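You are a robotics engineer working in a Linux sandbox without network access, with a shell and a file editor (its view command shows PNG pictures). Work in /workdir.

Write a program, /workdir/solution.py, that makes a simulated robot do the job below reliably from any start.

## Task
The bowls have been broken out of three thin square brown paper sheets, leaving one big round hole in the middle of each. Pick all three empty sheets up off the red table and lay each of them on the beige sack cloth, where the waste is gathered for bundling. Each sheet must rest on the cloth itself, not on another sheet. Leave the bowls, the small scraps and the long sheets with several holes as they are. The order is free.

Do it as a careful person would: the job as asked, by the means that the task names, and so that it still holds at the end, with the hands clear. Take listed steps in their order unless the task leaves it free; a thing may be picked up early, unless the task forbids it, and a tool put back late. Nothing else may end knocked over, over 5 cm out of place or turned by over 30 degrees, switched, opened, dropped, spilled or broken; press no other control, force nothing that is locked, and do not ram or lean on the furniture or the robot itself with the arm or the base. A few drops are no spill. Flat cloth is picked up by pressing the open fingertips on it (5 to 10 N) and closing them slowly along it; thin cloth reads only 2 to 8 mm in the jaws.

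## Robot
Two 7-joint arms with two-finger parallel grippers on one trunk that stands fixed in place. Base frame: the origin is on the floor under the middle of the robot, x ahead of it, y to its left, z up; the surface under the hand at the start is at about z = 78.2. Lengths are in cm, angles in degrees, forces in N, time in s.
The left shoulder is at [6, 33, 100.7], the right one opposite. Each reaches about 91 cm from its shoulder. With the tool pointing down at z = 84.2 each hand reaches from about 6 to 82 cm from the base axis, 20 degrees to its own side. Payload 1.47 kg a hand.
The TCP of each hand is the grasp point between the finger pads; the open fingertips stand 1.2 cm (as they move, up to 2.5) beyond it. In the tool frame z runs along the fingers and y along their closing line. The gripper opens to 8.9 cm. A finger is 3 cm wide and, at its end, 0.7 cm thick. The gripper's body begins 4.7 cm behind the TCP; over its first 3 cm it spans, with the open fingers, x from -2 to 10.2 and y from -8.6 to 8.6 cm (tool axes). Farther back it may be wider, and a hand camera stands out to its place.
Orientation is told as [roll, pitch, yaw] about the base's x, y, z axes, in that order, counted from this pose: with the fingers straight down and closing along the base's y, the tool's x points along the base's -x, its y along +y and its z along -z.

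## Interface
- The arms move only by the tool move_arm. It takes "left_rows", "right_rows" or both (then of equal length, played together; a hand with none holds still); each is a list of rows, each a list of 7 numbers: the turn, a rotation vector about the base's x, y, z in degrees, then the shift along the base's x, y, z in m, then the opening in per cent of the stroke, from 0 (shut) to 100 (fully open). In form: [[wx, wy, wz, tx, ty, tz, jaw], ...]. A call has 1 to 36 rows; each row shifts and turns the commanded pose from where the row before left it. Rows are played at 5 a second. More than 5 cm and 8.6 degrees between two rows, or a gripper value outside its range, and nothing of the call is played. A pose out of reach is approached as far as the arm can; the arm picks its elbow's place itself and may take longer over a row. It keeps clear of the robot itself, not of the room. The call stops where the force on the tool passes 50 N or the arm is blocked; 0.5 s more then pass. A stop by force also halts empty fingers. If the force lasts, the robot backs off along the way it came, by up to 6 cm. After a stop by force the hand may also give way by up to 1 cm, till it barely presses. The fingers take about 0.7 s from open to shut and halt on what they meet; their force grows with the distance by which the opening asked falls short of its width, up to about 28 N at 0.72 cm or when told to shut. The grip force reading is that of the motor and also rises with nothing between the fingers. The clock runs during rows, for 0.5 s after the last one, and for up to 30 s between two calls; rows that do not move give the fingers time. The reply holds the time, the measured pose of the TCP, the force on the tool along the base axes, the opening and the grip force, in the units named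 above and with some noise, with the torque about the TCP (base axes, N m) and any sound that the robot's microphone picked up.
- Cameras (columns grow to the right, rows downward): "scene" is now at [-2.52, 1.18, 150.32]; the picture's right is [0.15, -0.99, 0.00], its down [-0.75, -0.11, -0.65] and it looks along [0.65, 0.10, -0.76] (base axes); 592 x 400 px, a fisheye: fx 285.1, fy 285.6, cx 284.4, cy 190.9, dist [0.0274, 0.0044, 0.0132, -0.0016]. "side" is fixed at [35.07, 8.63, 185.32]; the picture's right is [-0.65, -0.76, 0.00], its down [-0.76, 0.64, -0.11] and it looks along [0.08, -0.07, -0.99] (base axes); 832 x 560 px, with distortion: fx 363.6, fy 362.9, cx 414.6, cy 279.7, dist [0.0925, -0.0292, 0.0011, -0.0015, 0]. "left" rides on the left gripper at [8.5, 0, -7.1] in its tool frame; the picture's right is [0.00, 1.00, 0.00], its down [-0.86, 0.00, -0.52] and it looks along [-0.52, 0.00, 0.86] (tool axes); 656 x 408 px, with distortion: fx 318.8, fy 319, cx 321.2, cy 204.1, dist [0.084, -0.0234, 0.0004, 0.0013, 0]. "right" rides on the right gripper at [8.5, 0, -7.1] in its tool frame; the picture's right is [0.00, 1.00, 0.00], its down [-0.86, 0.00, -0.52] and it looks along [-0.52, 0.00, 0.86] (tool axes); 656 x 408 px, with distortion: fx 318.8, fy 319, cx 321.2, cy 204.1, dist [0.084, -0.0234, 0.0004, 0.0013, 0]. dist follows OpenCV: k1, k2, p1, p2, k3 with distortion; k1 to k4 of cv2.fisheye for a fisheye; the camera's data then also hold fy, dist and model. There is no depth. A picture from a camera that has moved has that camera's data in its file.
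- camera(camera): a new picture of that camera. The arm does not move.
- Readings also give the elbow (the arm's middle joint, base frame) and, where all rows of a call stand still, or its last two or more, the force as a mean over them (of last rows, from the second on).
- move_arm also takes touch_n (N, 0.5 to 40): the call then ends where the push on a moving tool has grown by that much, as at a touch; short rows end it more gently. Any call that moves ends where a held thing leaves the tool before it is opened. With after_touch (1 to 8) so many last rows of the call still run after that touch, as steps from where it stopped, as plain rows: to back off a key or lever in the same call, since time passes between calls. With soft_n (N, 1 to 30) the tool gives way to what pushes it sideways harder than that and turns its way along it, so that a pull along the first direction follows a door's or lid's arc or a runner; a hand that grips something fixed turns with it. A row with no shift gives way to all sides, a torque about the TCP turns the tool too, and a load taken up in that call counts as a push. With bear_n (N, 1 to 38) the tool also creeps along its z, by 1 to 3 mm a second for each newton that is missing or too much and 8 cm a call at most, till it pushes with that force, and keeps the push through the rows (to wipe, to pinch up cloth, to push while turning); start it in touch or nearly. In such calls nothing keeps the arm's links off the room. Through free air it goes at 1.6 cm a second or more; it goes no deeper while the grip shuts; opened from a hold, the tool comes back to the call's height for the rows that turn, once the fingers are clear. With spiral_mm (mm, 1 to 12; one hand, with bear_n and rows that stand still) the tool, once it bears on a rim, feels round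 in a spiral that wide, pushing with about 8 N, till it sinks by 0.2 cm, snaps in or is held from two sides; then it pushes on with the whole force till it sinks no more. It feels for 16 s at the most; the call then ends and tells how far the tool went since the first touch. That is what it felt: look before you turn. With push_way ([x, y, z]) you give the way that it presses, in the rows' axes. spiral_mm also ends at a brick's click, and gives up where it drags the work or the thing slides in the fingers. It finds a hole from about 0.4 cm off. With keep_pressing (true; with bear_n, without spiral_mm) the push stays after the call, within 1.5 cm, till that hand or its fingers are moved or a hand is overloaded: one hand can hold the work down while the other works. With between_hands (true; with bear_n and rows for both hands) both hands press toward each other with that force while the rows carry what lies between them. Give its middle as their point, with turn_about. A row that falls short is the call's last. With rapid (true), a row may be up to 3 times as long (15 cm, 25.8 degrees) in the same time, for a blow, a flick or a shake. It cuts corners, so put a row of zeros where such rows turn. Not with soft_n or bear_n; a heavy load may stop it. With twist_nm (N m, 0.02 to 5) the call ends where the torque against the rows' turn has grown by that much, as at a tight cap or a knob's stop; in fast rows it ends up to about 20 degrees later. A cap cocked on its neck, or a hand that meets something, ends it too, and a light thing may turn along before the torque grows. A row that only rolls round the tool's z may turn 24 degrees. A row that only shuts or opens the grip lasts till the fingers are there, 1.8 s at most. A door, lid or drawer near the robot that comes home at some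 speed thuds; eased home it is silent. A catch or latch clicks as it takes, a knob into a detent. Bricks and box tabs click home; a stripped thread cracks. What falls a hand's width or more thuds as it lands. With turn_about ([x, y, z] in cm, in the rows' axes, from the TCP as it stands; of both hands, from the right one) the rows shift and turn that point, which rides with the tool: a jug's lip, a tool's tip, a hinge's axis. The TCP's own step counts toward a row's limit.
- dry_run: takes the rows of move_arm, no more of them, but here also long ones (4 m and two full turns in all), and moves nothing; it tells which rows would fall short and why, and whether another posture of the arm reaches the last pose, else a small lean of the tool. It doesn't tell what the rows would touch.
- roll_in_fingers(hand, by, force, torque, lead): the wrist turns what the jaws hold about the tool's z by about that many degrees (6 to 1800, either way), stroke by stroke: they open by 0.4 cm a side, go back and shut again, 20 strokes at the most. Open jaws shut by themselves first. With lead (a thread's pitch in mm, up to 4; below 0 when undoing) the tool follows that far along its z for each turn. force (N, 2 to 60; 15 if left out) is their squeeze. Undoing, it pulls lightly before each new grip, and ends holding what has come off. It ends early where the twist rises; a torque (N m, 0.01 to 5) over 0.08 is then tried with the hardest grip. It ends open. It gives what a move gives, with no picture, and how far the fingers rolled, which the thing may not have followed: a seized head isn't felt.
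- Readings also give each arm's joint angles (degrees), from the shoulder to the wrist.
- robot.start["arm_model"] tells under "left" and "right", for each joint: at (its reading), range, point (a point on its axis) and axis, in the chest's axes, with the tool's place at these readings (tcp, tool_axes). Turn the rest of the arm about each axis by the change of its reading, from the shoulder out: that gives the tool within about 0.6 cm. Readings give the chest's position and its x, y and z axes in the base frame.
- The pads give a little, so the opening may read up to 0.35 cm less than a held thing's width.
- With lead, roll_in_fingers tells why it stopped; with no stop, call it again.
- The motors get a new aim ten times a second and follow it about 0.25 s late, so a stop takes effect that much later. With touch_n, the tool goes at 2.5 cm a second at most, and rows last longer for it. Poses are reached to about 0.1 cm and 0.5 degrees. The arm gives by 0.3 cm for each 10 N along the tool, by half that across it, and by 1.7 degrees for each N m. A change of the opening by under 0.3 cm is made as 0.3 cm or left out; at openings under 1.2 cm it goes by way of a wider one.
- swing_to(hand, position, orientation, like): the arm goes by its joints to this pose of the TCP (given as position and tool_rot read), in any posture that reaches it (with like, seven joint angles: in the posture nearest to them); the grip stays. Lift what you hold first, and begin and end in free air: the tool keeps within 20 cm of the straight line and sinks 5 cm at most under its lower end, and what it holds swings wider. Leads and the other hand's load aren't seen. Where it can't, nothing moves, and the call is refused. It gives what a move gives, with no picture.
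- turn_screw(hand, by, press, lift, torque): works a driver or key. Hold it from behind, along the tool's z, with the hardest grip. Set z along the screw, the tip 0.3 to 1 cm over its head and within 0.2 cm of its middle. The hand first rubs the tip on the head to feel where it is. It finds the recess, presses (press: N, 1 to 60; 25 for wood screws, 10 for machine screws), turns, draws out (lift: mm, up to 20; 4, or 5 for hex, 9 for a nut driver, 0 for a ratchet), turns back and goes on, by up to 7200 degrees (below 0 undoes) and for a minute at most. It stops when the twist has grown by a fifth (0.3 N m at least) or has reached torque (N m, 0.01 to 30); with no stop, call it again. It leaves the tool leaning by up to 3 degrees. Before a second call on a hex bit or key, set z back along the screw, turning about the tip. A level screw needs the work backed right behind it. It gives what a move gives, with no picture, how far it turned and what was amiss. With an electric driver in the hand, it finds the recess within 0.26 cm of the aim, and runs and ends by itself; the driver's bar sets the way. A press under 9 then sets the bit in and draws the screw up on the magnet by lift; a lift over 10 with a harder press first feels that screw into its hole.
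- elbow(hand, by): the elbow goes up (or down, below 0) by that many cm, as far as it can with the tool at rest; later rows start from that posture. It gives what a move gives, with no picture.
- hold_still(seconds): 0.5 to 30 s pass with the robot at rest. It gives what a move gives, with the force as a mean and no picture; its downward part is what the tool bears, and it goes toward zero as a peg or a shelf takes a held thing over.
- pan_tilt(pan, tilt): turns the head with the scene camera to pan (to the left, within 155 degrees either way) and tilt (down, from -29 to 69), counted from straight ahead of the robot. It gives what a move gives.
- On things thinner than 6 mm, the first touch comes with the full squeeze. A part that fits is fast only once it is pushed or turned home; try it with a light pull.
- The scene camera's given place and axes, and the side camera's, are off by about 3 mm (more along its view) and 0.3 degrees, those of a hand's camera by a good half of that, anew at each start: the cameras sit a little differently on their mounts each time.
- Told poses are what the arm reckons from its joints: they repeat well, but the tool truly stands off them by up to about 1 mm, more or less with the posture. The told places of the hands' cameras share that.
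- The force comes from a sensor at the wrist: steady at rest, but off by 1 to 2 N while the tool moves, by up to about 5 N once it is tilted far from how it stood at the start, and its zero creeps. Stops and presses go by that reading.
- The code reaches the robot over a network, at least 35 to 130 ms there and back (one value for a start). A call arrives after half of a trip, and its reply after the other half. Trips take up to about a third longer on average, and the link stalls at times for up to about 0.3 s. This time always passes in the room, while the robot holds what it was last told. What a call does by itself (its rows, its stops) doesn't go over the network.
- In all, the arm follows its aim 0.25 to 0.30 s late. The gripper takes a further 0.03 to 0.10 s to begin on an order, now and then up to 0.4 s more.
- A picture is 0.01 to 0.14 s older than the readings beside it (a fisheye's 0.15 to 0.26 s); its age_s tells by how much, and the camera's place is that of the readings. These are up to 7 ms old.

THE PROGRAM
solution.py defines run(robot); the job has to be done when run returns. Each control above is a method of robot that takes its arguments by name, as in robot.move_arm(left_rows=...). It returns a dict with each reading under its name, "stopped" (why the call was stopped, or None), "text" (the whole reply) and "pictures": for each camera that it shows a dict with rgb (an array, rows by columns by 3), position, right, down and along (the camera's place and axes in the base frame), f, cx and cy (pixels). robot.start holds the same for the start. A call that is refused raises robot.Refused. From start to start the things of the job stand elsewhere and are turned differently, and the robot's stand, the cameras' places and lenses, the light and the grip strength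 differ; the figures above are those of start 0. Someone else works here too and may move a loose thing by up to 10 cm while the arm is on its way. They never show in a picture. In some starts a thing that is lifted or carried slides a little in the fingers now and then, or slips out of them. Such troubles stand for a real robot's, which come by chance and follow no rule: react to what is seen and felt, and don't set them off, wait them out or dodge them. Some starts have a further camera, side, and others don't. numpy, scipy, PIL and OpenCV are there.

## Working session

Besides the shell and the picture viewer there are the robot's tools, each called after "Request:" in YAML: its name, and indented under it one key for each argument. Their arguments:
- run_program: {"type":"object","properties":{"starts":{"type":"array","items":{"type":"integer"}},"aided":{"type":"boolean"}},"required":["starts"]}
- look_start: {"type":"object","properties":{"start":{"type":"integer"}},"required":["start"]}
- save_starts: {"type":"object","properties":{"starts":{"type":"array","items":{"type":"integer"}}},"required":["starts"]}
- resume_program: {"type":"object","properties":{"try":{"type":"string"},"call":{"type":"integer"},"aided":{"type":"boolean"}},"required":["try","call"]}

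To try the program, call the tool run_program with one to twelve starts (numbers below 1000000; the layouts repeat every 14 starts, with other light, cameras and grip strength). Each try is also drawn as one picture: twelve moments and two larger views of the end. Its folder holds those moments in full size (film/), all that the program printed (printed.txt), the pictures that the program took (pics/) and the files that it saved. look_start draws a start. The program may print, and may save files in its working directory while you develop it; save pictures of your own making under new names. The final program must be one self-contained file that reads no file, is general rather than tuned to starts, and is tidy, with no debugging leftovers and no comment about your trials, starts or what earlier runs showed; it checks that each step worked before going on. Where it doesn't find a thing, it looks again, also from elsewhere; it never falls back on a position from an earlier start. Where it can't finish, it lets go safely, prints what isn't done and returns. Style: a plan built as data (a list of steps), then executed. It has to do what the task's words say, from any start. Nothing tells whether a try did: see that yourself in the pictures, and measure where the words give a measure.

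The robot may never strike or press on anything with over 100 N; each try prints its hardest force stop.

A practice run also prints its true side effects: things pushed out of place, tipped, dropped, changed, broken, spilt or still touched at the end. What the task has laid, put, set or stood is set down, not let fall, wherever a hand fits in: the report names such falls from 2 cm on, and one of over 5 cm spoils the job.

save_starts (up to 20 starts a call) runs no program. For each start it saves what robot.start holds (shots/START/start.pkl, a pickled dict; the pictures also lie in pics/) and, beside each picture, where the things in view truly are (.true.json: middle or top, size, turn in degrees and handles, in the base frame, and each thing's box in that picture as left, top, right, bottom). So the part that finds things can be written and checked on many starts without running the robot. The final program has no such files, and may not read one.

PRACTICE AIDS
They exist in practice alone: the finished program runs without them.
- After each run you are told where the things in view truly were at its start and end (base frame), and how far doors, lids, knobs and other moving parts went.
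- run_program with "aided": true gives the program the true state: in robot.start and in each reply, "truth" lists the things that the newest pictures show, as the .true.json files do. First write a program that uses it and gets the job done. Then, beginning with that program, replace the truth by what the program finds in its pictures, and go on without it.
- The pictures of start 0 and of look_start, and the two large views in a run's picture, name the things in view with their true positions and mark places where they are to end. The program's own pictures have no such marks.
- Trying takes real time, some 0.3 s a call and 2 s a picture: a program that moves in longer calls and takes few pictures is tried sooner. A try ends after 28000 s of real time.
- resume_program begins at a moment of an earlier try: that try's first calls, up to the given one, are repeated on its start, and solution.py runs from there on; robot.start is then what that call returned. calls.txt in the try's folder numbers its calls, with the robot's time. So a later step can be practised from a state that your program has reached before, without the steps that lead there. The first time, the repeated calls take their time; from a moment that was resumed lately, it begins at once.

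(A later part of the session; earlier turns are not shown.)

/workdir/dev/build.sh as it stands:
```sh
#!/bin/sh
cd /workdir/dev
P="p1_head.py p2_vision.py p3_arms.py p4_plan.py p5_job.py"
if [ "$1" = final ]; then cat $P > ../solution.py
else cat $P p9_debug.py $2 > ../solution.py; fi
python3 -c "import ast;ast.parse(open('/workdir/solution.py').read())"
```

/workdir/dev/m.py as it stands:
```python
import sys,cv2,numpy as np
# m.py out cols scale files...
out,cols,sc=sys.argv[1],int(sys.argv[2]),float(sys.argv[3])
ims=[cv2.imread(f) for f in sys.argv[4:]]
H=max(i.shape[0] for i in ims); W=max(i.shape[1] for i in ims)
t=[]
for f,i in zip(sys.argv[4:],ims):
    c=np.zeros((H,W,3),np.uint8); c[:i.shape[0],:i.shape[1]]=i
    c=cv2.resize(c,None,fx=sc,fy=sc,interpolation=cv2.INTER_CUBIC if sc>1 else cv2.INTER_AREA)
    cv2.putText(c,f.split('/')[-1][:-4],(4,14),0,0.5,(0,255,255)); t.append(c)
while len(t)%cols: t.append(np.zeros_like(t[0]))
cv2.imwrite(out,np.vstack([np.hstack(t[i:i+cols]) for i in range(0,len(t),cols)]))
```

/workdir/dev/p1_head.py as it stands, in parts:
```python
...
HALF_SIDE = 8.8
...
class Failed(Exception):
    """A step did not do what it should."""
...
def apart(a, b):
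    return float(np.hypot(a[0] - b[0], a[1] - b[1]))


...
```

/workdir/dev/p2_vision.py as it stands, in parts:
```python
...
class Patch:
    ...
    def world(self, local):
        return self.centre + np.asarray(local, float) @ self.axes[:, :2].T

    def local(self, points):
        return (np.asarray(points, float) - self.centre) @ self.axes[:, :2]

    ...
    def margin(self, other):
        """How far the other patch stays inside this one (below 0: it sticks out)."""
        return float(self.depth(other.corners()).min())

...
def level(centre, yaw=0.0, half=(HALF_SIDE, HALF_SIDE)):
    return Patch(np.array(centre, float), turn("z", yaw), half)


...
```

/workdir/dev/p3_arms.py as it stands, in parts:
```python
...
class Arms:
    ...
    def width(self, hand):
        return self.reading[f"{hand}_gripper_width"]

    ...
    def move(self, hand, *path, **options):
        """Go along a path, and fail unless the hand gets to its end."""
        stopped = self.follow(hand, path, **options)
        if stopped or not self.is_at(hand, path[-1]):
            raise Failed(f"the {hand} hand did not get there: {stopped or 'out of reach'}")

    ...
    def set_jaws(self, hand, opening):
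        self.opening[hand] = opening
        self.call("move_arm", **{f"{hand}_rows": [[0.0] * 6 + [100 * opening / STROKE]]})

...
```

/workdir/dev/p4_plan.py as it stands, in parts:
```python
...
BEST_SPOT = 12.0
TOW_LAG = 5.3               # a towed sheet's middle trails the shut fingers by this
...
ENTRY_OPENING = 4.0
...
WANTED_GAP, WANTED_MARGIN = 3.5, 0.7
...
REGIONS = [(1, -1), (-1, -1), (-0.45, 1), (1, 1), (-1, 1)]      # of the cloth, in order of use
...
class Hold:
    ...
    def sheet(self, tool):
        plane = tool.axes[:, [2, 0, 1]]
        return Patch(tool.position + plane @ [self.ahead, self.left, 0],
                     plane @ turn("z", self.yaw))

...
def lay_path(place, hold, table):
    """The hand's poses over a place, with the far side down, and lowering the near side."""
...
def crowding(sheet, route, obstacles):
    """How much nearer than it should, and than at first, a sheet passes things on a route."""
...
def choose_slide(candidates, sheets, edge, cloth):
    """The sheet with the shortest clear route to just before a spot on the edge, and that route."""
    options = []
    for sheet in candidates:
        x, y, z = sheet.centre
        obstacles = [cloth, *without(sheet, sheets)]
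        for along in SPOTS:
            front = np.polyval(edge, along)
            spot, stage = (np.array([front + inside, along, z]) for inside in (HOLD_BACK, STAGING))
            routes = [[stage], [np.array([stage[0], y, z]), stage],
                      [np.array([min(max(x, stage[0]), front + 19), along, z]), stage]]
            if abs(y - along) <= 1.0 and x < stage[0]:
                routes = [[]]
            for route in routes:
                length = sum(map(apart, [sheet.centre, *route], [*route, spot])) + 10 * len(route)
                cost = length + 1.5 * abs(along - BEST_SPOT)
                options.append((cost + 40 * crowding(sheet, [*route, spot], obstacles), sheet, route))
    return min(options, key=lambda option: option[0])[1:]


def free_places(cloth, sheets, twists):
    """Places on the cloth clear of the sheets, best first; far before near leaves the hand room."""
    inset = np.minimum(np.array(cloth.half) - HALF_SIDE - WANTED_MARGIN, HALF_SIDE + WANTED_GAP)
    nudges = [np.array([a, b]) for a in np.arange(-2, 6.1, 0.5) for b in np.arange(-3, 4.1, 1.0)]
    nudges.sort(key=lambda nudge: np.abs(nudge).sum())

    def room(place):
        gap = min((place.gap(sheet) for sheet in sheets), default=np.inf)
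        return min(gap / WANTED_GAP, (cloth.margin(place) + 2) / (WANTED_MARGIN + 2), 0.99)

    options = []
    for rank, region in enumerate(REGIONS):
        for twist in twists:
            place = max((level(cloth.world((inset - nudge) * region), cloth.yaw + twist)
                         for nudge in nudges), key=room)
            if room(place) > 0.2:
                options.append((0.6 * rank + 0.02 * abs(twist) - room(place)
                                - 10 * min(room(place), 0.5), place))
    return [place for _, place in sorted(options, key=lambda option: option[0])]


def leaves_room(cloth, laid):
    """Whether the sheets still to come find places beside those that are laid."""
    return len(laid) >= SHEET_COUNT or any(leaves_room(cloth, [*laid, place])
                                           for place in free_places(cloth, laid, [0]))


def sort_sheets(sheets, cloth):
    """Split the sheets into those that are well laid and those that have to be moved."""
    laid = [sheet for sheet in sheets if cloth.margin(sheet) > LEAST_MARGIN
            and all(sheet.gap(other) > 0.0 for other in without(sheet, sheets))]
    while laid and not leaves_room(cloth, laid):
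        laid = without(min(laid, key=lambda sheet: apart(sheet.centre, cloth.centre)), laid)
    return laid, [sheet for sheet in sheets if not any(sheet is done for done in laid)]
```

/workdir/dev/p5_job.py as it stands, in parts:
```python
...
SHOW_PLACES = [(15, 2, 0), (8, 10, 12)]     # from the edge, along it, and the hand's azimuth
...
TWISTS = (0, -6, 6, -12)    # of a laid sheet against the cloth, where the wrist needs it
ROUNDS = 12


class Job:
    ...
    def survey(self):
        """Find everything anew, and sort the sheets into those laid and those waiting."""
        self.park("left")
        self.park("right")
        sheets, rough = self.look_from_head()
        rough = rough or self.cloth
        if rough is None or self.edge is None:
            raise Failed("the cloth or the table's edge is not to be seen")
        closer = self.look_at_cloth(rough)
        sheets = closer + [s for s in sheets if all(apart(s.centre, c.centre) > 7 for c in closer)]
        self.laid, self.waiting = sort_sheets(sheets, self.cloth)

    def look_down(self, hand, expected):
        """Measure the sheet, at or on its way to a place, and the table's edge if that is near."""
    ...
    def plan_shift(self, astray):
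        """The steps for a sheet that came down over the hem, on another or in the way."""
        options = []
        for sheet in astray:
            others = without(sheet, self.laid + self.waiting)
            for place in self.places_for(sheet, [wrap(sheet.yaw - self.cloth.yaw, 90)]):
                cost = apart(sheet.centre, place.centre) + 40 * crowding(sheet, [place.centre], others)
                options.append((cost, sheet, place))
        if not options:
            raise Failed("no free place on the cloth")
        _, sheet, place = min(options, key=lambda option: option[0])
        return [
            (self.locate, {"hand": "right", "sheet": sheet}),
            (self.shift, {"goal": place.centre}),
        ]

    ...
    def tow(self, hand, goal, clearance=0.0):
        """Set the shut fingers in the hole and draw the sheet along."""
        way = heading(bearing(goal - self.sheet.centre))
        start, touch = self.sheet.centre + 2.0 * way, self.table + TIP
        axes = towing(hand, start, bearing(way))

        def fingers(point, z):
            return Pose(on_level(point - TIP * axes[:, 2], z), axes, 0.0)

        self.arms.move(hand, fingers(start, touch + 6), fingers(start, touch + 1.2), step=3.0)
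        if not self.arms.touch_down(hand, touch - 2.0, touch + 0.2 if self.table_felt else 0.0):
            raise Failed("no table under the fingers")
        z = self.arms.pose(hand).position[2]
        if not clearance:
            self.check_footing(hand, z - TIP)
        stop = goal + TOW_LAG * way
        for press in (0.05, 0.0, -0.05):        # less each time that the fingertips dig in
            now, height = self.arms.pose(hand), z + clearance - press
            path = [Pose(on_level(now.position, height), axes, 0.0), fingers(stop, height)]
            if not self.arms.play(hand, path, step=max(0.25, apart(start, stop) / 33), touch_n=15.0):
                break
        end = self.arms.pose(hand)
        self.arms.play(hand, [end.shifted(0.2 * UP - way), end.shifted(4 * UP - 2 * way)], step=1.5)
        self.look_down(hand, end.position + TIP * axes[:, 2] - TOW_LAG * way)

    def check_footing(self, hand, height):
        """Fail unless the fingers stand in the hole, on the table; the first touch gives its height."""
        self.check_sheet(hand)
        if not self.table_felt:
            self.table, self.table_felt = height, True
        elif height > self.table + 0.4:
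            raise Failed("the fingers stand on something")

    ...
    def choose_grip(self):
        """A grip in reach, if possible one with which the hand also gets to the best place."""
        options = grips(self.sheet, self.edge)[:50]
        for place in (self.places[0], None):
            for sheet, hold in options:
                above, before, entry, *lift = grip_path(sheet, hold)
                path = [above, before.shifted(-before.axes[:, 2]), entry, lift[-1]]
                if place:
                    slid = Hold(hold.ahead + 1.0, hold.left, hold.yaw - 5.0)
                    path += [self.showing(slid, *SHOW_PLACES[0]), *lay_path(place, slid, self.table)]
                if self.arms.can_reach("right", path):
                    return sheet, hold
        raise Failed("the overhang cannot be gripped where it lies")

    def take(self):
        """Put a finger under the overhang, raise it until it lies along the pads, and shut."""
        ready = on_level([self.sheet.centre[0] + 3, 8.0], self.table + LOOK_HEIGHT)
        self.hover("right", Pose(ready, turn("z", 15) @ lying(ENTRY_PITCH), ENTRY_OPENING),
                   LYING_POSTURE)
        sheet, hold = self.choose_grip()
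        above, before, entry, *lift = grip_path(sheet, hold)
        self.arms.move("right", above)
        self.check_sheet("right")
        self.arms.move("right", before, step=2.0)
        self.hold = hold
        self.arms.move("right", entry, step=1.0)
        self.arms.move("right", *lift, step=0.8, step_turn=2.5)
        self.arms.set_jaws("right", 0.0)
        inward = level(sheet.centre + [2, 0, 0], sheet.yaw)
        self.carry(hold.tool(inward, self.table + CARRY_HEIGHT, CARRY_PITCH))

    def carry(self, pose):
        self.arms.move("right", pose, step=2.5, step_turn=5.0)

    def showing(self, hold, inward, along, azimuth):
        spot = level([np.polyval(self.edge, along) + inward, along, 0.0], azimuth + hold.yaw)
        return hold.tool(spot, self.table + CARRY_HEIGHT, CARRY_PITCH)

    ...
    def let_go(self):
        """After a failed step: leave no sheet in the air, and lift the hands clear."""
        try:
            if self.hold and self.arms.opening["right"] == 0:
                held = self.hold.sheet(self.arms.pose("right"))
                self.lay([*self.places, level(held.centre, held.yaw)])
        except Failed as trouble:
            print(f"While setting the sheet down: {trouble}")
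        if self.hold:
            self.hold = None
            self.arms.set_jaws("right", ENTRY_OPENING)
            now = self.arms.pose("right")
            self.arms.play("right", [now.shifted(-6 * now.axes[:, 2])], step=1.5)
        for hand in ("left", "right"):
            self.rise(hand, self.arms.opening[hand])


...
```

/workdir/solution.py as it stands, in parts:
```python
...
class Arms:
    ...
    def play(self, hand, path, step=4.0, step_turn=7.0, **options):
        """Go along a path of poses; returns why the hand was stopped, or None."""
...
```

```bash
cd /workdir/dev && python3 m.py v.png 2 1 ../runs/021_start19/pics/047_scene.png ../runs/021_start21/pics/040_scene.png ../runs/023_start22/pics/100_right.png ../runs/028_start6/pics/121_right.png; grep -v '^      \. ' ../runs/023_start22/printed.txt | grep -B1 survey | head -12 | cut -c1-300
```

```text
      TRUTH scene [((33.6, 22.9, 78.5), -158.0, 0), ((36.2, -37.8, 78.5), 14.0, 0), ((37.2, -1.9, 78.4), 74.0, 0)] [[75.7, -25.9, 79.0]]
   9.7 survey [] ->  laid [] waiting [P(36.7,-38.0,78.5 y13 t0) P(34.0,22.8,78.5 y23 t0) P(37.8,-1.9,78.5 y-16 t0)] cloth P(75.9,-26.6,78.7 y-20 t0 h20.1,24.9) edge [-0.0, 25.14] gaps [] margins [] dry=0
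--
      TRUTH scene [((36.2, -37.8, 78.5), 14.0, 0), ((37.2, -1.9, 78.4), 74.0, 0), ((64.5, -23.3, 81.0), 169.0, 2)] [[75.6, -25.9, 78.9]]
  75.1 survey [] ->  laid [P(64.8,-23.6,80.0 y-11 t0)] waiting [P(36.7,-37.9,78.5 y13 t0) P(37.8,-1.9,78.5 y-16 t0)] cloth P(75.8,-26.5,78.7 y-20 t0 h20.1,25.0) edge [-0.0, 24.35] gaps [] margins [-1.3] dry=2
--
      TRUTH scene [((36.2, -37.8, 78.5), 14.0, 0), ((64.5, -23.3, 81.0), 169.0, 2), ((80.9, -42.0, 80.2), 76.0, 6)] [[75.6, -25.9, 78.9]]
 138.1 survey [] ->  laid [P(64.7,-23.7,80.0 y-11 t0) P(81.8,-42.4,80.0 y-14 t0)] waiting [P(36.7,-38.0,78.5 y13 t0)] cloth P(75.5,-26.4,78.7 y-21 t0 h20.0,25.0) edge [-0.0, 24.57] gaps [3.0] margins [-1.3, -1.3] dry=4
--
      TRUTH scene [((64.5, -23.3, 81.0), 169.0, 2), ((80.9, -42.0, 80.2), 76.0, 6), ((89.4, -18.4, 79.6), -20.0, 2)] [[75.6, -25.9, 78.9]]
 286.2 survey [] ->  laid [P(64.8,-23.7,80.0 y-11 t0) P(88.7,-18.5,80.0 y-20 t0) P(81.9,-42.4,80.0 y-14 t0)] waiting [] cloth P(75.6,-26.4,78.7 y-21 t0 h20.1,25.0) edge [-0.0, 24.59] gaps [3.7, 3.1, 6.4] margins [-1.3, 1.7, -1.2] dry=6
```

View /workdir/dev/v.png

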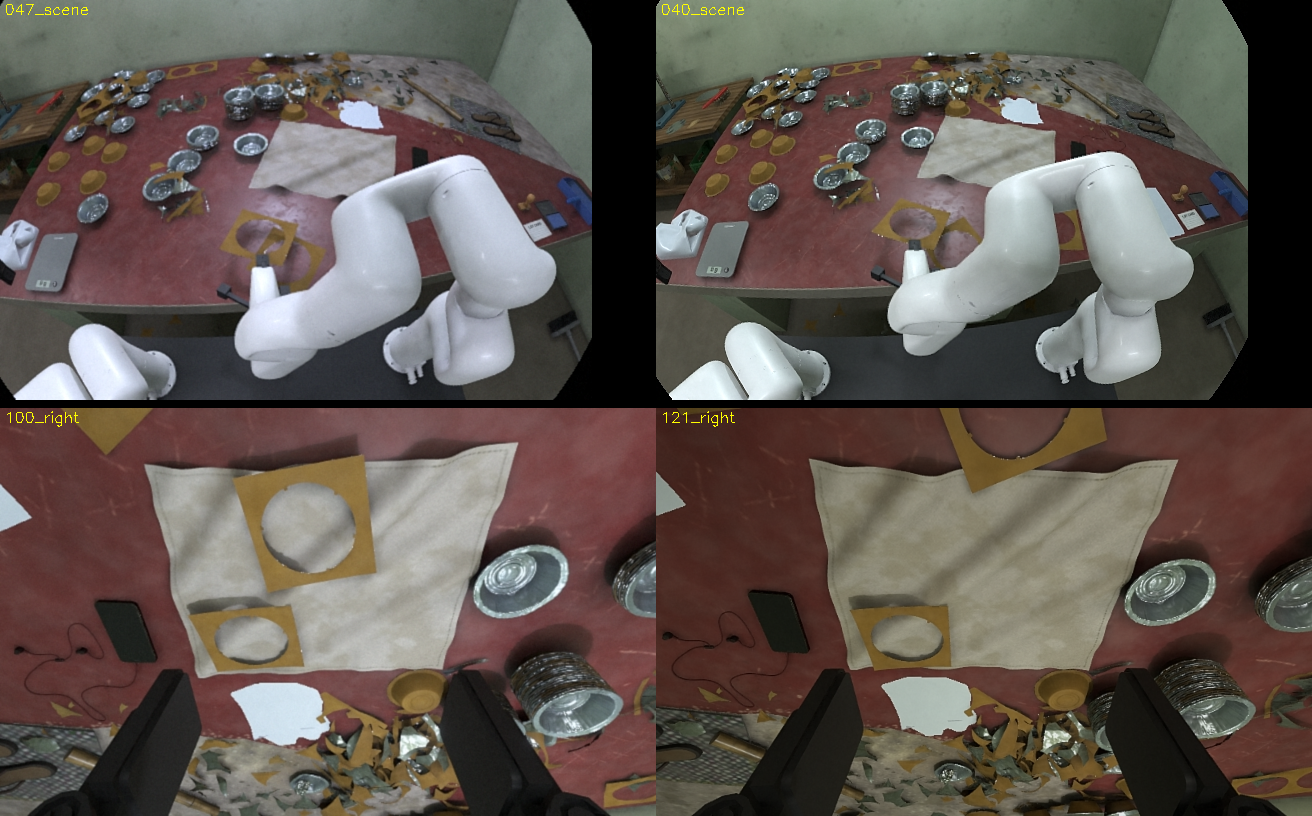

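```bash
cd /workdir/dev && python3 - <<'EOF'
s=open('p5_job.py').read()
s=s.replace('''        sheets = closer + [s for s in sheets if all(apart(s.centre, c.centre) > 7 for c in closer)]
        self.laid, self.waiting = sort_sheets(sheets, self.cloth)
''','''        sheets = closer + [s for s in sheets if all(apart(s.centre, c.centre) > 7 for c in closer)]
        sheets = [s for s in sheets if self.cloth.local(s.centre)[0] < self.cloth.half[0] + 2]
        self.laid, self.waiting = sort_sheets(sheets, self.cloth)
''')
s=s.replace('''        """Find everything anew, and sort the sheets into those laid and those waiting."""
''','''        """Find everything anew, but for what lies beyond the cloth, and sort the sheets."""
''')
s=s.replace('''        self.arms.set_jaws("right", 0.0)
        inward =''','''        self.arms.set_jaws("right", 0.0)
        if not self.pinches():
            raise Failed("the fingers shut on nothing")
        inward =''')
s=s.replace('''    def carry(self, pose):
        self.arms.move("right", pose, step=2.5, step_turn=5.0)
''','''    def pinches(self):
        return self.arms.opening["right"] == 0 and self.arms.width("right") > EMPTY_WIDTH

    def carry(self, pose):
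        self.arms.move("right", pose, step=2.5, step_turn=5.0)
        if not self.pinches():
            raise Failed("the sheet has slipped out of the fingers")
''')
s=s.replace('''            if self.hold and self.arms.opening["right"] == 0:
''','''            if self.hold and self.pinches():
''')
s=s.replace('''ROUNDS = 12
''','''EMPTY_WIDTH = 0.04          # shut jaws that read less hold nothing
ROUNDS = 12
''')
open('p5_job.py','w').write(s)
s=open('p4_plan.py').read()
old=s[s.index("def free_places"):s.index("def leaves_room")]
new='''def free_places(cloth, sheets, twists):
    """Places on the cloth clear of the sheets, best first; far before near leaves the hand room."""
    inset = np.minimum(np.array(cloth.half) - HALF_SIDE - WANTED_MARGIN, HALF_SIDE + WANTED_GAP)
    nudges = [np.array([a, b]) for a in np.arange(-2, 6.1, 0.5) for b in np.arange(-3, 4.1, 1.0)]

    def room(place):
        gap = min((place.gap(sheet) for sheet in sheets), default=np.inf)
        return min(gap / WANTED_GAP, (cloth.margin(place) + 2) / (WANTED_MARGIN + 2), 0.99)

    options = []
    for rank, region in enumerate(REGIONS):
        for twist in twists:
            usual = cloth.world(inset * region)
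            place = max((level(cloth.world((inset - nudge) * region), cloth.yaw + twist)
                         for nudge in nudges),
                        key=lambda place: room(place) - 0.03 * apart(place.centre, usual))
            if room(place) > 0.2:
                options.append((0.6 * rank + 0.02 * abs(twist) - room(place)
                                - 10 * min(room(place), 0.5), place))
    return [place for _, place in sorted(options, key=lambda option: option[0])]


'''
open('p4_plan.py','w').write(s.replace(old,new))
EOF
sed -n '/def let_go/,/def run/p' p5_job.py; ./build.sh; awk 'length>100{print FILENAME": "FNR": "length}' p1_head.py p2_vision.py p3_arms.py p4_plan.py p5_job.py
```

```text
    def let_go(self):
        """After a failed step: leave no sheet in the air, and lift the hands clear."""
        try:
            if self.hold and self.pinches():
                held = self.hold.sheet(self.arms.pose("right"))
                self.lay([*self.places, level(held.centre, held.yaw)])
        except Failed as trouble:
            print(f"While setting the sheet down: {trouble}")
        if self.hold:
            self.hold = None
            self.arms.set_jaws("right", ENTRY_OPENING)
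            now = self.arms.pose("right")
            self.arms.play("right", [now.shifted(-6 * now.axes[:, 2])], step=1.5)
        for hand in ("left", "right"):
            self.rise(hand, self.arms.opening[hand])


def run(robot):
p4_plan.py: 121: 102
p5_job.py: 177: 103
p5_job.py: 229: 101
p5_job.py: 236: 104
p5_job.py: 262: 101
```

```bash
cd /workdir && grep -H " take " runs/*/printed.txt | grep " w 0.0 " | cut -c1-150; grep -H " w0.06" runs/02[0-8]*/printed.txt | cut -c1-260; cd dev; python3 - <<'EOF'
s=open('p4_plan.py').read()
s=s.replace('''                cost = length + 1.5 * abs(along - BEST_SPOT)
                options.append((cost + 40 * crowding(sheet, [*route, spot], obstacles), sheet, route))
''','''                cost = length + 1.5 * abs(along - BEST_SPOT)
                cost += 40 * crowding(sheet, [*route, spot], obstacles)
                options.append((cost, sheet, route))
''')
open('p4_plan.py','w').write(s)
s=open('p5_job.py').read()
s=s.replace('''                cost = apart(sheet.centre, place.centre) + 40 * crowding(sheet, [place.centre], others)
                options.append((cost, sheet, place))
''','''                cost = apart(sheet.centre, place.centre)
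                options.append((cost + 40 * crowding(sheet, [place.centre], others), sheet, place))
''')
s=s.replace('''        stop = goal + TOW_LAG * way
        for press in''','''        stop = goal + TOW_LAG * way
        step = max(0.25, apart(start, stop) / 33)
        for press in''')
s=s.replace('''self.arms.play(hand, path, step=max(0.25, apart(start, stop) / 33), touch_n=15.0):''','''self.arms.play(hand, path, step=step, touch_n=15.0):''')
s=s.replace('''"""Fail unless the fingers stand in the hole, on the table; the first touch gives its height."""''','''"""Fail unless the fingers stand on the table in the hole; a first touch sets its height."""''')
s=s.replace('''                    path += [self.showing(slid, *SHOW_PLACES[0]), *lay_path(place, slid, self.table)]
''','''                    path.append(self.showing(slid, *SHOW_PLACES[0]))
                    path += lay_path(place, slid, self.table)
''')
open('p5_job.py','w').write(s)
EOF
./build.sh final; awk 'length>100{print FILENAME": "FNR": "length}' ../solution.py; python3 -m pyflakes ../solution.py 2>&1 | head
```

```text
runs/014_start1/printed.txt: 433.9 take [] ->  H(9.4,0.0,27) az 34 w 0.0 dry=7
runs/028_start10/printed.txt:  62.9 take [] ->  H(8.2,0.0,-2) az 5 w 0.0 dry=1
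runs/028_start9/printed.txt:  72.7 take [] ->  H(8.2,0.0,-1) az -0 w 0.0 dry=1
runs/021_start17/printed.txt:      . 237.6 r [36.57, 2.11, 86.88] [75.2, -2.2, -90.0] F[-0.3, 0.5, 0.0] w0.06 q[70, 14, 6, 142, -97, 72, 63]  ['[44.5, 1.8, 84.9] -81.0 15']
runs/021_start17/printed.txt:      . 241.4 r [57.35, -29.95, 88.48] [69.9, -3.1, -117.8] F[0.2, 0.3, 0.2] w0.06 q[37, 8, -20, 142, -119, 50, 60]  ['[64.0, -33.9, 85.8] -109.0 21']
runs/021_start17/printed.txt:      . 243.0 r [57.29, -29.79, 85.29] [70.3, -2.9, -118.4] F[0.0, 0.2, 0.6] w0.06 q[41, 15, -22, 141, -120, 51, 67]  ['[64.0, -33.8, 82.7] -110.0 20']
python3.13: No module named pyflakes
```

```bash
cd /workdir && grep -n -B14 -A12 " take .* w 0.0 " runs/028_start9/printed.txt | cut -c1-230; grep -n -B8 -A3 "237.6 r" runs/021_start17/printed.txt | cut -c1-230
```

```text
23-      . 54.5 l [29.4, 14.09, 93.14] [0.1, -0.4, -0.4] F[0.1, 0.0, 0.0] w8.89 q[77, -39, -34, 151, -24, 64, -121]  ['[32.9, 14.0, 78.5] 89.0 0']
24-      . 55.4 lS [29.85, 14.01, 97.3] [-0.1, 0.0, 0.2] F[0.2, -0.2, 0.1] w8.89 q[77, -40, -32, 145, -21, 71, -121]  ['[32.9, 14.0, 78.5] 89.0 0']
25-      TRUTH left [((32.9, 14.0, 78.5), 89.0, 0), ((36.6, -33.6, 78.5), 94.0, 0), ((39.5, -6.9, 78.4), -90.0, 0)] [[80.7, -30.9, 79.0]]
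26-  55.4 look_down [] ->  P(32.8,14.0,78.5 y-1 t0) edge 29.38 table 78.22 dry=0
27-  55.4 tow [] ->   dry=0
28-      . 57.6 lS [17.93, 60.07, 107.99] [-0.1, -0.4, -0.2] F[0.1, 0.1, 0.3] w8.89 q[47, -89, -35, 122, -52, 133, -176]  
29-      . 58.8 r [18.0, -60.01, 107.98] [0.2, -0.2, -0.1] F[0.5, -0.2, -0.1] w3.99 q[47, -89, -35, 122, -52, 133, -175]  
30-      . 63.6 rS [35.76, 8.05, 97.23] [60.0, -0.3, -75.1] F[-0.8, -0.1, -0.1] w3.99 q[65, -6, 2, 139, -89, 43, 31]  ['[32.9, 14.0, 78.5] 89.0 0']
31-      . 65.3 r [21.22, 13.99, 86.49] [60.0, 0.4, -89.8] F[-0.4, 0.5, 0.1] w3.99 q[80, 21, 16, 122, -72, 73, 52]  ['[32.9, 14.0, 78.5] 89.0 0']
32-      . 66.6 r [21.32, 13.98, 81.45] [60.0, 0.0, -90.2] F[-0.4, 0.3, 0.0] w3.99 q[82, 28, 13, 120, -74, 72, 57]  
33-      . 68.2 r [25.5, 13.98, 79.09] [59.9, 0.0, -90.2] F[-0.7, 0.1, 0.2] w3.99 q[79, 31, 10, 120, -79, 68, 58]  ['[39.3, 14.3, 78.5] 87.0 0']
34-      . 70.6 r [25.3, 14.08, 83.8] [75.0, 0.3, -89.5] F[-0.2, 0.0, -0.2] w1.19 q[86, 32, 9, 119, -83, 82, 61]  ['[39.3, 14.3, 78.5] 87.0 0']
35-      . 71.6 r [25.29, 14.07, 83.78] [75.0, 0.3, -89.5] F[-0.4, -0.1, 0.0] w0.0 q[86, 32, 9, 119, -83, 82, 61]  ['[39.3, 14.3, 78.5] 87.0 0']
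36-      . 72.7 r [27.13, 13.99, 86.83] [74.9, -0.1, -90.1] F[-0.8, 0.3, 0.3] w0.0 q[84, 28, 8, 120, -83, 81, 57]  ['[39.3, 14.3, 78.5] 87.0 0']
37:  72.7 take [] ->  H(8.2,0.0,-1) az -0 w 0.0 dry=1
38-      . 74.7 r [36.74, 1.98, 86.86] [75.0, 0.4, -90.0] F[-0.5, -0.1, -0.3] w0.0 q[73, 13, 1, 143, -98, 70, 66]  ['[39.3, 14.3, 78.5] 87.0 0']
39-      TRUTH scene [((36.6, -33.6, 78.5), 94.0, 0), ((39.3, 14.3, 78.5), 87.0, 0), ((39.5, -6.9, 78.4), -90.0, 0)] [[80.7, -30.9, 79.0]]
40-      . 76.2 r [29.92, 8.45, 86.76] [75.1, 0.3, -78.4] F[-0.6, -0.1, -0.1] w0.0 q[78, 15, 7, 140, -100, 71, 65]  ['[39.3, 14.3, 78.5] 87.0 0']
41-  76.2 inspect [] ->  H(7.2,3.1,-9)P(36.1,12.9,84.9 y2 t15) dry=1
42-      . 81.2 r [63.15, -29.75, 86.77] [70.2, 3.1, -94.0] F[-0.4, 0.0, 0.6] w0.0 q[35, 17, -29, 134, -170, 38, 96]  
43-      . 82.4 r [63.07, -29.75, 86.74] [70.3, 3.1, -94.2] F[-0.6, -0.2, 0.1] w5.98 q[35, 17, -29, 134, -169, 39, 96]  
44-      . 83.6 r [57.03, -29.4, 88.2] [70.3, 3.1, -94.2] F[-0.6, 0.0, 0.0] w5.98 q[37, 4, -30, 147, -166, 41, 88]  
45-      . 84.8 r [57.06, -29.4, 88.2] [70.3, 3.1, -94.2] F[-0.4, -0.2, 0.1] w0.0 q[37, 4, -30, 147, -166, 41, 88]  
46-DROPPED k=0 f=0.67 P(69.6,-26.9,80.8 y-13 t0)
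47-Looking again: test drop
48-      . 87.9 r [78.8, -48.36, 87.77] [70.3, 3.0, -101.6] F[-0.5, -0.1, 0.2] w0.0 q[-33, 43, 24, 91, -176, 21, 73]  
49-      . 89.5 r [78.83, -48.38, 84.58] [70.4, 3.0, -102.1] F[-0.7, -0.4, 0.1] w0.0 q[-36, 48, 28, 92, -175, 25, 68]  
129-      . 225.8 rS [35.28, 7.98, 97.22] [59.9, -0.1, -74.9] F[0.1, -0.2, 0.0] w4.0 q[69, -7, -1, 140, -89, 43, 31]  ['[32.5, 11.9, 78.5] -51.0 0']
130-      . 227.7 r [22.04, 6.16, 86.69] [60.1, 0.1, -60.2] F[0.4, 0.4, 0.3] w4.0 q[76, -5, 9, 155, -104, 46, 57]  ['[32.5, 11.9, 78.5] -51.0 0']
131-      . 228.9 r [22.04, 6.31, 81.71] [60.0, 0.1, -59.9] F[-0.4, 0.4, 0.3] w4.0 q[75, 6, 10, 153, -112, 51, 67]  ['[32.5, 11.9, 78.5] -51.0 0']
132-      . 230.7 r [25.92, 8.35, 79.03] [59.9, 0.1, -59.9] F[0.3, 0.3, 0.0] w4.0 q[72, 15, 7, 147, -120, 51, 71]  ['[32.5, 11.9, 78.5] -51.0 0']
133-      . 233.6 r [25.64, 8.45, 83.78] [75.3, -2.3, -59.7] F[-0.1, 0.1, 0.4] w1.15 q[77, 14, 10, 151, -119, 69, 72]  ['[33.1, 12.4, 81.0] -52.0 17']
134-      . 234.6 r [25.65, 8.44, 83.78] [75.3, -2.3, -59.7] F[0.0, 0.3, 0.4] w0.13 q[77, 14, 10, 151, -119, 69, 72]  ['[33.2, 12.5, 81.7] -52.0 15']
135-      . 235.6 r [27.51, 8.26, 86.82] [75.2, -2.3, -59.6] F[0.1, 0.4, 0.2] w0.13 q[74, 7, 8, 152, -120, 64, 68]  ['[35.1, 12.4, 84.7] -52.0 15']
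136- 235.6 take [] ->  H(8.3,0.0,9) az 30 w 0.13 dry=3
137:      . 237.6 r [36.57, 2.11, 86.88] [75.2, -2.2, -90.0] F[-0.3, 0.5, 0.0] w0.06 q[70, 14, 6, 142, -97, 72, 63]  ['[44.5, 1.8, 84.9] -81.0 15']
138-      TRUTH scene [((44.5, 1.8, 84.9), -81.0, 15), ((75.3, -11.1, 80.7), -105.0, 5), ((85.0, -42.2, 80.2), -105.0, 6)] [[80.6, -25.9, 78.9]]
139- 237.6 inspect [] ->  H(8.9,0.5,9)P(45.2,2.6,84.6 y8 t15) dry=3
140-      . 241.4 r [57.35, -29.95, 88.48] [69.9, -3.1, -117.8] F[0.2, 0.3, 0.2] w0.06 q[37, 8, -20, 142, -119, 50, 60]  ['[64.0, -33.9, 85.8] -109.0 21']
```

```bash
cd /workdir/dev && python3 - <<'EOF'
s=open('p5_job.py').read()
s=s.replace('''        if not self.pinches():
            raise Failed("the fingers shut on nothing")
''','''        if self.arms.width("right") < EMPTY_WIDTH:
            self.arms.set_jaws("right", ENTRY_OPENING)
            raise Failed("the fingers shut on nothing")
''')
s=s.replace('''    def pinches(self):
        return self.arms.opening["right"] == 0 and self.arms.width("right") > EMPTY_WIDTH

''','')
s=s.replace('''        if not self.pinches():
            raise Failed("the sheet has slipped out of the fingers")
''','')
s=s.replace('''            if self.hold and self.pinches():
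''','''            if self.hold and self.arms.opening["right"] == 0:
''')
s=s.replace("EMPTY_WIDTH = 0.04 ","EMPTY_WIDTH = 0.03 ")
open('p5_job.py','w').write(s)
EOF
diff bak2/p5_job.py p5_job.py; ./build.sh; cat sm.sh
```

```text
11a12
> EMPTY_WIDTH = 0.03          # shut jaws that read less hold nothing
96c97
<         """Find everything anew, and sort the sheets into those laid and those waiting."""
---
>         """Find everything anew, but for what lies beyond the cloth, and sort the sheets."""
104a106
>         sheets = [s for s in sheets if self.cloth.local(s.centre)[0] < self.cloth.half[0] + 2]
175,176c177,178
<                 cost = apart(sheet.centre, place.centre) + 40 * crowding(sheet, [place.centre], others)
<                 options.append((cost, sheet, place))
---
>                 cost = apart(sheet.centre, place.centre)
>                 options.append((cost + 40 * crowding(sheet, [place.centre], others), sheet, place))
223a226
>         step = max(0.25, apart(start, stop) / 33)
227c230
<             if not self.arms.play(hand, path, step=max(0.25, apart(start, stop) / 33), touch_n=15.0):
---
>             if not self.arms.play(hand, path, step=step, touch_n=15.0):
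234c237
<         """Fail unless the fingers stand in the hole, on the table; the first touch gives its height."""
---
>         """Fail unless the fingers stand on the table in the hole; a first touch sets its height."""
260c263,264
<                     path += [self.showing(slid, *SHOW_PLACES[0]), *lay_path(place, slid, self.table)]
---
>                     path.append(self.showing(slid, *SHOW_PLACES[0]))
>                     path += lay_path(place, slid, self.table)
278a283,285
>         if self.arms.width("right") < EMPTY_WIDTH:
>             self.arms.set_jaws("right", ENTRY_OPENING)
>             raise Failed("the fingers shut on nothing")
#!/bin/sh
# short summary of runs: sm.sh PREFIX
for d in /workdir/runs/$1*; do echo "== $(basename $d)"; grep -E 'Looking|DROPPED|REFUSED|While|heard|Not done|All three|survey|tow |take|inspect|left the|blocked|passed' $d/printed.txt | awk '!s[$0]++' | sed -E 's/ dry=[0-9]+//; s/ t0//g; s/waiting.*gaps/gaps/; s/ \[\] ->  ?/ /' | cut -c1-${2:-170}; done
```

```bash
cd /workdir/dev && ./build.sh final && wc -l ../solution.py && cp ../solution.py final_v1.py
```

```text
973 ../solution.py
```

Request:
run_program:
  starts: [100,101,102,103,104,105,106]

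```text
start 100: the program ran to its end; ended at 340 s after 176 calls; force stops 0; side effects: none; picture: runs/029_start100/film.png
truly, at the start (base frame, cm): pressed paper sheet middle [37.0, 16.5, 78.5], turned 91.0 degrees; sack cloth middle [80.7, -30.9, 79.0], its own corners [[69.3, 0.0, 78.3], [54.2, -44.8, 78.5], [91.3, -62.5, 79.4], [107.5, -14.9, 78.8]], 94% lying open; pressed paper sheet middle [39.5, -6.9, 78.4], turned -90.0 degrees; pressed paper sheet middle [39.7, -38.5, 78.5], turned -92.0 degrees; paper offcut middle [61.3, 16.8, 78.7], turned -89.0 degrees; paper offcut middle [64.6, 14.4, 78.5], turned -86.0 degrees; paper offcut middle [65.1, 18.7, 78.7], turned -90.0 degrees; paper offcut middle [60.2, 22.3, 78.5], turned -90.0 degrees; long paper trimming middle [63.6, 21.0, 79.2], its own corners [[56.8, 26.6, 79.0], [60.0, 22.0, 79.6], [71.0, 16.0, 78.5], [57.9, 27.5, 78.9]], 100% lying open; paper offcut middle [63.4, 22.4, 78.9], turned -89.0 degrees; paper offcut middle [62.4, 23.0, 78.7], turned -90.0 degrees; paper offcut middle [62.0, 26.6, 80.9], turned -99.0 degrees; paper offcut middle [70.4, 21.3, 80.6], turned -90.0 degrees; paper offcut middle [61.6, 27.9, 78.4], turned -90.0 degrees
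truly, at the end (base frame, cm): pressed paper sheet middle [86.4, -46.9, 80.0], turned 72.0 degrees; sack cloth middle [80.6, -31.0, 78.8], its own corners [[69.5, 0.2, 78.3], [53.7, -45.7, 78.5], [91.3, -62.5, 79.1], [107.7, -14.9, 78.8]], 96% lying open; pressed paper sheet middle [64.8, -39.8, 80.5], turned -105.0 degrees; pressed paper sheet middle [81.0, -18.4, 80.0], turned -110.0 degrees; kitchen scale tare button middle [34.4, 63.5, 80.1], slid to -0.0 (shut 0.0, open 0.2); kitchen scale middle [43.0, 69.0, 79.1], turned -90.0 degrees
truly, parts that move: kitchen scale tare button slides from 0 (shut) to 2 (open) mm: -0 at the start, -0 to -0 on the way, -0 at the end
Looking again: the sheet has moved
All three sheets lie on the cloth, side by side.

start 101: the program ran to its end; ended at 284 s after 145 calls; force stops 0; side effects: none; picture: runs/029_start101/film.png
truly, at the start (base frame, cm): pressed paper sheet middle [39.0, 35.5, 78.5], turned -35.0 degrees; sack cloth middle [80.7, -25.9, 79.0], its own corners [[69.3, 5.0, 78.3], [54.2, -39.8, 78.5], [91.3, -57.5, 79.4], [107.5, -9.9, 78.8]], 94% lying open; pressed paper sheet middle [40.6, 0.3, 78.4], turned -56.0 degrees; pressed paper sheet middle [41.5, -27.2, 78.5], turned -46.0 degrees; paper offcut middle [61.3, 21.8, 78.7], turned -89.0 degrees; paper offcut middle [60.2, 27.3, 78.5], turned -90.0 degrees; paper offcut middle [64.6, 19.4, 78.5], turned -86.0 degrees; long paper trimming middle [63.6, 26.0, 79.2], its own corners [[56.8, 31.6, 79.0], [60.0, 27.0, 79.6], [71.0, 21.0, 78.5], [57.9, 32.5, 78.9]], 100% lying open; paper offcut middle [65.1, 23.7, 78.7], turned -90.0 degrees; paper offcut middle [62.4, 28.0, 78.7], turned -90.0 degrees; paper offcut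 middle [63.4, 27.4, 78.9], turned -89.0 degrees; paper offcut middle [62.0, 31.6, 80.9], turned -99.0 degrees; paper offcut middle [61.6, 32.9, 78.4], turned -90.0 degrees; paper offcut middle [70.4, 26.3, 80.6], turned -90.0 degrees
truly, at the end (base frame, cm): pressed paper sheet middle [67.1, -34.2, 80.3], turned -112.0 degrees; sack cloth middle [80.5, -26.0, 78.8], its own corners [[69.4, 5.1, 78.3], [53.5, -40.7, 78.5], [91.1, -57.6, 78.9], [107.6, -9.9, 78.8]], 96% lying open; pressed paper sheet middle [87.3, -41.8, 79.8], turned -106.0 degrees; pressed paper sheet middle [80.8, -13.8, 80.2], turned -111.0 degrees; kitchen scale tare button middle [34.4, 68.5, 80.1], slid to -0.0 (shut 0.0, open 0.2); kitchen scale middle [43.0, 74.0, 79.1], turned -90.0 degrees
truly, parts that move: kitchen scale tare button slides from 0 (shut) to 2 (open) mm: -0 at the start, -0 to -0 on the way, -0 at the end
All three sheets lie on the cloth, side by side.

start 102: the program ran to its end; ended at 330 s after 165 calls; force stops 0; side effects: none; picture: runs/029_start102/film.png
truly, at the start (base frame, cm): pressed paper sheet middle [40.3, 27.3, 78.5], turned 98.0 degrees; sack cloth middle [80.7, -30.9, 79.0], its own corners [[69.3, 0.1, 78.3], [54.2, -44.8, 78.5], [91.3, -62.5, 79.4], [107.5, -14.9, 78.8]], 94% lying open; pressed paper sheet middle [39.5, -6.9, 78.4], turned -90.0 degrees; pressed paper sheet middle [43.5, -27.5, 78.5], turned -86.0 degrees; paper offcut middle [61.3, 16.8, 78.7], turned -89.0 degrees; paper offcut middle [60.2, 22.3, 78.5], turned -90.0 degrees; paper offcut middle [64.6, 14.5, 78.5], turned -86.0 degrees; long paper trimming middle [63.6, 21.0, 79.2], its own corners [[56.8, 26.6, 79.0], [60.0, 22.0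, 79.6], [71.0, 16.0, 78.5], [57.9, 27.5, 78.9]], 100% lying open; paper offcut middle [65.1, 18.7, 78.7], turned -90.0 degrees; paper offcut middle [62.3, 23.0, 78.7], turned -90.0 degrees; paper offcut middle [63.4, 22.4, 78.9], turned -89.0 degrees; paper offcut middle [62.0, 26.6, 80.9], turned -99.0 degrees; paper offcut middle [61.6, 27.9, 78.4], turned -90.0 degrees; paper offcut middle [70.4, 21.3, 80.6], turned -90.0 degrees; foil paper bowl middle [70.9, 31.2, 79.9], turned -60.0 degrees; long paper trimming middle [74.6, 27.7, 81.6], its own corners [[73.1, 34.4, 80.7], [70.4, 23.7, 81.7], [76.2, 22.4, 82.0], [75.9, 31.3, 81.4]], 100% lying open
truly, at the end (base frame, cm): pressed paper sheet middle [64.7, -39.5, 80.6], turned 72.0 degrees; sack cloth middle [80.6, -30.9, 78.9], its own corners [[69.4, 0.1, 78.3], [53.7, -45.4, 78.5], [91.2, -62.5, 79.1], [107.6, -14.9, 78.8]], 95% lying open; pressed paper sheet middle [86.5, -46.8, 80.0], turned -104.0 degrees; pressed paper sheet middle [80.6, -18.2, 80.3], turned -110.0 degrees; kitchen scale tare button middle [34.4, 63.5, 80.1], slid to -0.0 (shut 0.0, open 0.2); kitchen scale middle [43.0, 69.0, 79.1], turned -90.0 degrees
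truly, parts that move: kitchen scale tare button slides from 0 (shut) to 2 (open) mm: -0 at the start, -0 to -0 on the way, -0 at the end
Looking again: the sheet has moved
All three sheets lie on the cloth, side by side.

start 103: the program ran to its end; ended at 313 s after 170 calls; force stops 0; side effects: none; picture: runs/029_start103/film.png
truly, at the start (base frame, cm): pressed paper sheet middle [35.9, 25.0, 78.5], turned -97.0 degrees; sack cloth middle [75.7, -25.9, 79.0], its own corners [[64.3, 5.0, 78.3], [49.2, -39.8, 78.5], [86.3, -57.5, 79.4], [102.5, -9.9, 78.8]], 94% lying open; pressed paper sheet middle [35.5, -4.7, 78.4], turned -122.0 degrees; pressed paper sheet middle [36.8, -33.9, 78.5], turned 168.0 degrees; paper offcut middle [56.3, 21.8, 78.7], turned -89.0 degrees; paper offcut middle [59.6, 19.4, 78.5], turned -86.0 degrees; paper offcut middle [60.1, 23.7, 78.7], turned -90.0 degrees; paper offcut middle [55.2, 27.3, 78.5], turned -90.0 degrees; long paper trimming middle [58.6, 26.0, 79.2], its own corners [[51.8, 31.6, 79.0], [55.0, 27.0, 79.6], [66.0, 21.0, 78.5], [52.9, 32.5, 78.9]], 100% lying open; paper offcut middle [57.4, 28.0, 78.7], turned -90.0 degrees; paper offcut middle [58.4, 27.4, 78.9], turned -89.0 degrees; paper offcut middle [57.0, 31.6, 80.9], turned -99.0 degrees; paper offcut middle [65.4, 26.3, 80.6], turned -90.0 degrees; paper offcut middle [56.6, 32.9, 78.4], turned -90.0 degrees
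truly, at the end (base frame, cm): pressed paper sheet middle [80.8, -42.4, 80.0], turned -110.0 degrees; sack cloth middle [75.5, -26.0, 78.8], its own corners [[64.5, 5.1, 78.3], [48.7, -40.6, 78.5], [86.3, -57.5, 79.1], [102.6, -9.9, 78.8]], 96% lying open; pressed paper sheet middle [61.2, -34.2, 80.5], turned 162.0 degrees; pressed paper sheet middle [75.4, -13.0, 80.2], turned 160.0 degrees; kitchen scale tare button middle [29.4, 68.5, 80.1], slid to -0.0 (shut 0.0, open 0.2); kitchen scale middle [38.0, 74.0, 79.1], turned -90.0 degrees
truly, parts that move: kitchen scale tare button slides from 0 (shut) to 2 (open) mm: -0 at the start, -0 to -0 on the way, -0 at the end
Looking again: the sheet has moved
All three sheets lie on the cloth, side by side.

start 104: the program ran to its end; ended at 332 s after 173 calls; force stops 0; side effects: none; picture: runs/029_start104/film.png
truly, at the start (base frame, cm): pressed paper sheet middle [39.3, 20.0, 78.5], turned -90.0 degrees; sack cloth middle [80.7, -25.9, 79.0], its own corners [[69.3, 5.0, 78.3], [54.2, -39.8, 78.5], [91.3, -57.5, 79.4], [107.5, -9.9, 78.8]], 94% lying open; pressed paper sheet middle [37.8, -4.3, 78.4], turned 171.0 degrees; pressed paper sheet middle [39.2, -41.3, 78.5], turned 170.0 degrees; paper offcut middle [61.3, 21.8, 78.7], turned -89.0 degrees; paper offcut middle [64.6, 19.4, 78.5], turned -86.0 degrees; paper offcut middle [65.1, 23.7, 78.7], turned -90.0 degrees; paper offcut middle [60.2, 27.3, 78.5], turned -90.0 degrees; long paper trimming middle [63.6, 26.0, 79.2], its own corners [[56.8, 31.6, 79.0], [60.0, 27.0, 79.6], [71.0, 21.0, 78.5], [57.9, 32.5, 78.9]], 100% lying open; paper offcut middle [62.4, 28.0, 78.7], turned -90.0 degrees; paper offcut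 middle [63.4, 27.4, 78.9], turned -89.0 degrees
truly, at the end (base frame, cm): pressed paper sheet middle [86.5, -41.3, 80.1], turned -109.0 degrees; sack cloth middle [80.6, -26.0, 78.9], its own corners [[69.4, 5.1, 78.3], [53.8, -40.4, 78.5], [91.3, -57.5, 79.1], [107.6, -9.9, 78.8]], 95% lying open; pressed paper sheet middle [64.7, -34.6, 80.6], turned 165.0 degrees; pressed paper sheet middle [80.5, -12.7, 80.3], turned 160.0 degrees; kitchen scale middle [43.0, 74.0, 79.1], turned -90.0 degrees
Looking again: the sheet has moved
All three sheets lie on the cloth, side by side.

start 105: the program ran to its end; ended at 301 s after 156 calls; force stops 0; side effects: none; picture: runs/029_start105/film.png
truly, at the start (base frame, cm): pressed paper sheet middle [37.8, 30.3, 78.5], turned -31.0 degrees; sack cloth middle [80.7, -30.9, 79.0], its own corners [[69.3, 0.0, 78.3], [54.2, -44.8, 78.5], [91.3, -62.5, 79.4], [107.5, -14.9, 78.8]], 94% lying open; pressed paper sheet middle [38.7, -10.1, 78.4], turned -152.0 degrees; pressed paper sheet middle [42.8, -42.8, 78.5], turned 78.0 degrees; paper offcut middle [61.3, 16.8, 78.7], turned -89.0 degrees; paper offcut middle [64.6, 14.4, 78.5], turned -86.0 degrees; paper offcut middle [60.2, 22.3, 78.5], turned -90.0 degrees; paper offcut middle [65.1, 18.7, 78.7], turned -90.0 degrees; long paper trimming middle [63.6, 21.0, 79.2], its own corners [[56.8, 26.6, 79.0], [60.0, 22.0, 79.6], [71.0, 16.0, 78.5], [57.9, 27.5, 78.9]], 100% lying open; paper offcut middle [62.4, 23.0, 78.7], turned -90.0 degrees; paper offcut middle [63.4, 22.4, 78.9], turned -89.0 degrees; paper offcut middle [62.0, 26.6, 80.9], turned -99.0 degrees
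truly, at the end (base frame, cm): pressed paper sheet middle [86.4, -46.9, 80.1], turned -109.0 degrees; sack cloth middle [80.6, -30.9, 78.9], its own corners [[69.5, 0.1, 78.3], [53.7, -45.4, 78.5], [91.2, -62.5, 79.1], [107.6, -14.9, 78.8]], 95% lying open; pressed paper sheet middle [65.6, -39.8, 80.5], turned 165.0 degrees; pressed paper sheet middle [81.3, -19.1, 80.2], turned 67.0 degrees; kitchen scale tare button middle [34.4, 63.5, 80.1], slid to -0.0 (shut 0.0, open 0.2); kitchen scale middle [43.0, 69.0, 79.1], turned -90.0 degrees
truly, parts that move: kitchen scale tare button slides from 0 (shut) to 2 (open) mm: -0 at the start, -0 to -0 on the way, -0 at the end
All three sheets lie on the cloth, side by side.

start 106: the program ran to its end; ended at 337 s after 181 calls; force stops 0; side effects: none; picture: runs/029_start106/film.png
truly, at the start (base frame, cm): pressed paper sheet middle [33.6, 22.9, 78.5], turned -158.0 degrees; sack cloth middle [75.7, -25.9, 79.0], its own corners [[64.3, 5.0, 78.3], [49.2, -39.8, 78.5], [86.3, -57.5, 79.4], [102.5, -9.9, 78.8]], 94% lying open; pressed paper sheet middle [37.2, -1.9, 78.4], turned 74.0 degrees; pressed paper sheet middle [36.2, -37.8, 78.5], turned 14.0 degrees; paper offcut middle [56.3, 21.8, 78.7], turned -89.0 degrees; paper offcut middle [59.6, 19.4, 78.5], turned -86.0 degrees; paper offcut middle [60.1, 23.7, 78.7], turned -90.0 degrees; paper offcut middle [55.2, 27.3, 78.5], turned -90.0 degrees; long paper trimming middle [58.6, 26.0, 79.2], its own corners [[51.8, 31.6, 79.0], [55.0, 27.0, 79.6], [66.0, 21.0, 78.5], [52.9, 32.5, 78.9]], 100% lying open; paper offcut middle [57.4, 28.0, 78.7], turned -90.0 degrees; paper offcut middle [58.4, 27.4, 78.9], turned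 -89.0 degrees; paper offcut middle [57.0, 31.6, 80.9], turned -99.0 degrees; paper offcut middle [65.4, 26.3, 80.6], turned -90.0 degrees; paper offcut middle [56.6, 32.9, 78.4], turned -90.0 degrees
truly, at the end (base frame, cm): pressed paper sheet middle [81.0, -41.9, 80.0], turned 161.0 degrees; sack cloth middle [75.5, -26.0, 78.9], its own corners [[64.4, 5.1, 78.3], [48.7, -40.5, 78.4], [86.2, -57.5, 79.1], [102.7, -9.9, 78.8]], 96% lying open; pressed paper sheet middle [59.0, -35.9, 80.5], turned 67.0 degrees; pressed paper sheet middle [75.0, -13.5, 80.2], turned -19.0 degrees; kitchen scale tare button middle [29.4, 68.5, 80.1], slid to -0.0 (shut 0.0, open 0.2); kitchen scale middle [38.0, 74.0, 79.1], turned -90.0 degrees
truly, parts that move: kitchen scale tare button slides from 0 (shut) to 2 (open) mm: -0 at the start, -0 to -0 on the way, -0 at the end
Looking again: the sheet has moved
All three sheets lie on the cloth, side by side.
```

```bash
cd /workdir && ls runs/029_start100 runs/029_start100/film; cat runs/029_start100/printed.txt | head; grep -c . runs/029_start100/calls.txt; head -5 runs/029_start100/calls.txt | cut -c1-200
```

```text
runs/029_start100:
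calls.txt
film
film.png
pics
printed.txt
solution.py

runs/029_start100/film:
00_0s.png
01_29s.png
02_46s.png
03_78s.png
04_97s.png
05_124s.png
06_148s.png
07_186s.png
08_215s.png
09_270s.png
10_318s.png
11_340s.png
Looking again: the sheet has moved
All three sheets lie on the cloth, side by side.
176
1 2.6 s swing_to
2 9.9 s swing_to
3 11.1 s pan_tilt
4 12.1 s hold_still
5 12.2 s camera
```

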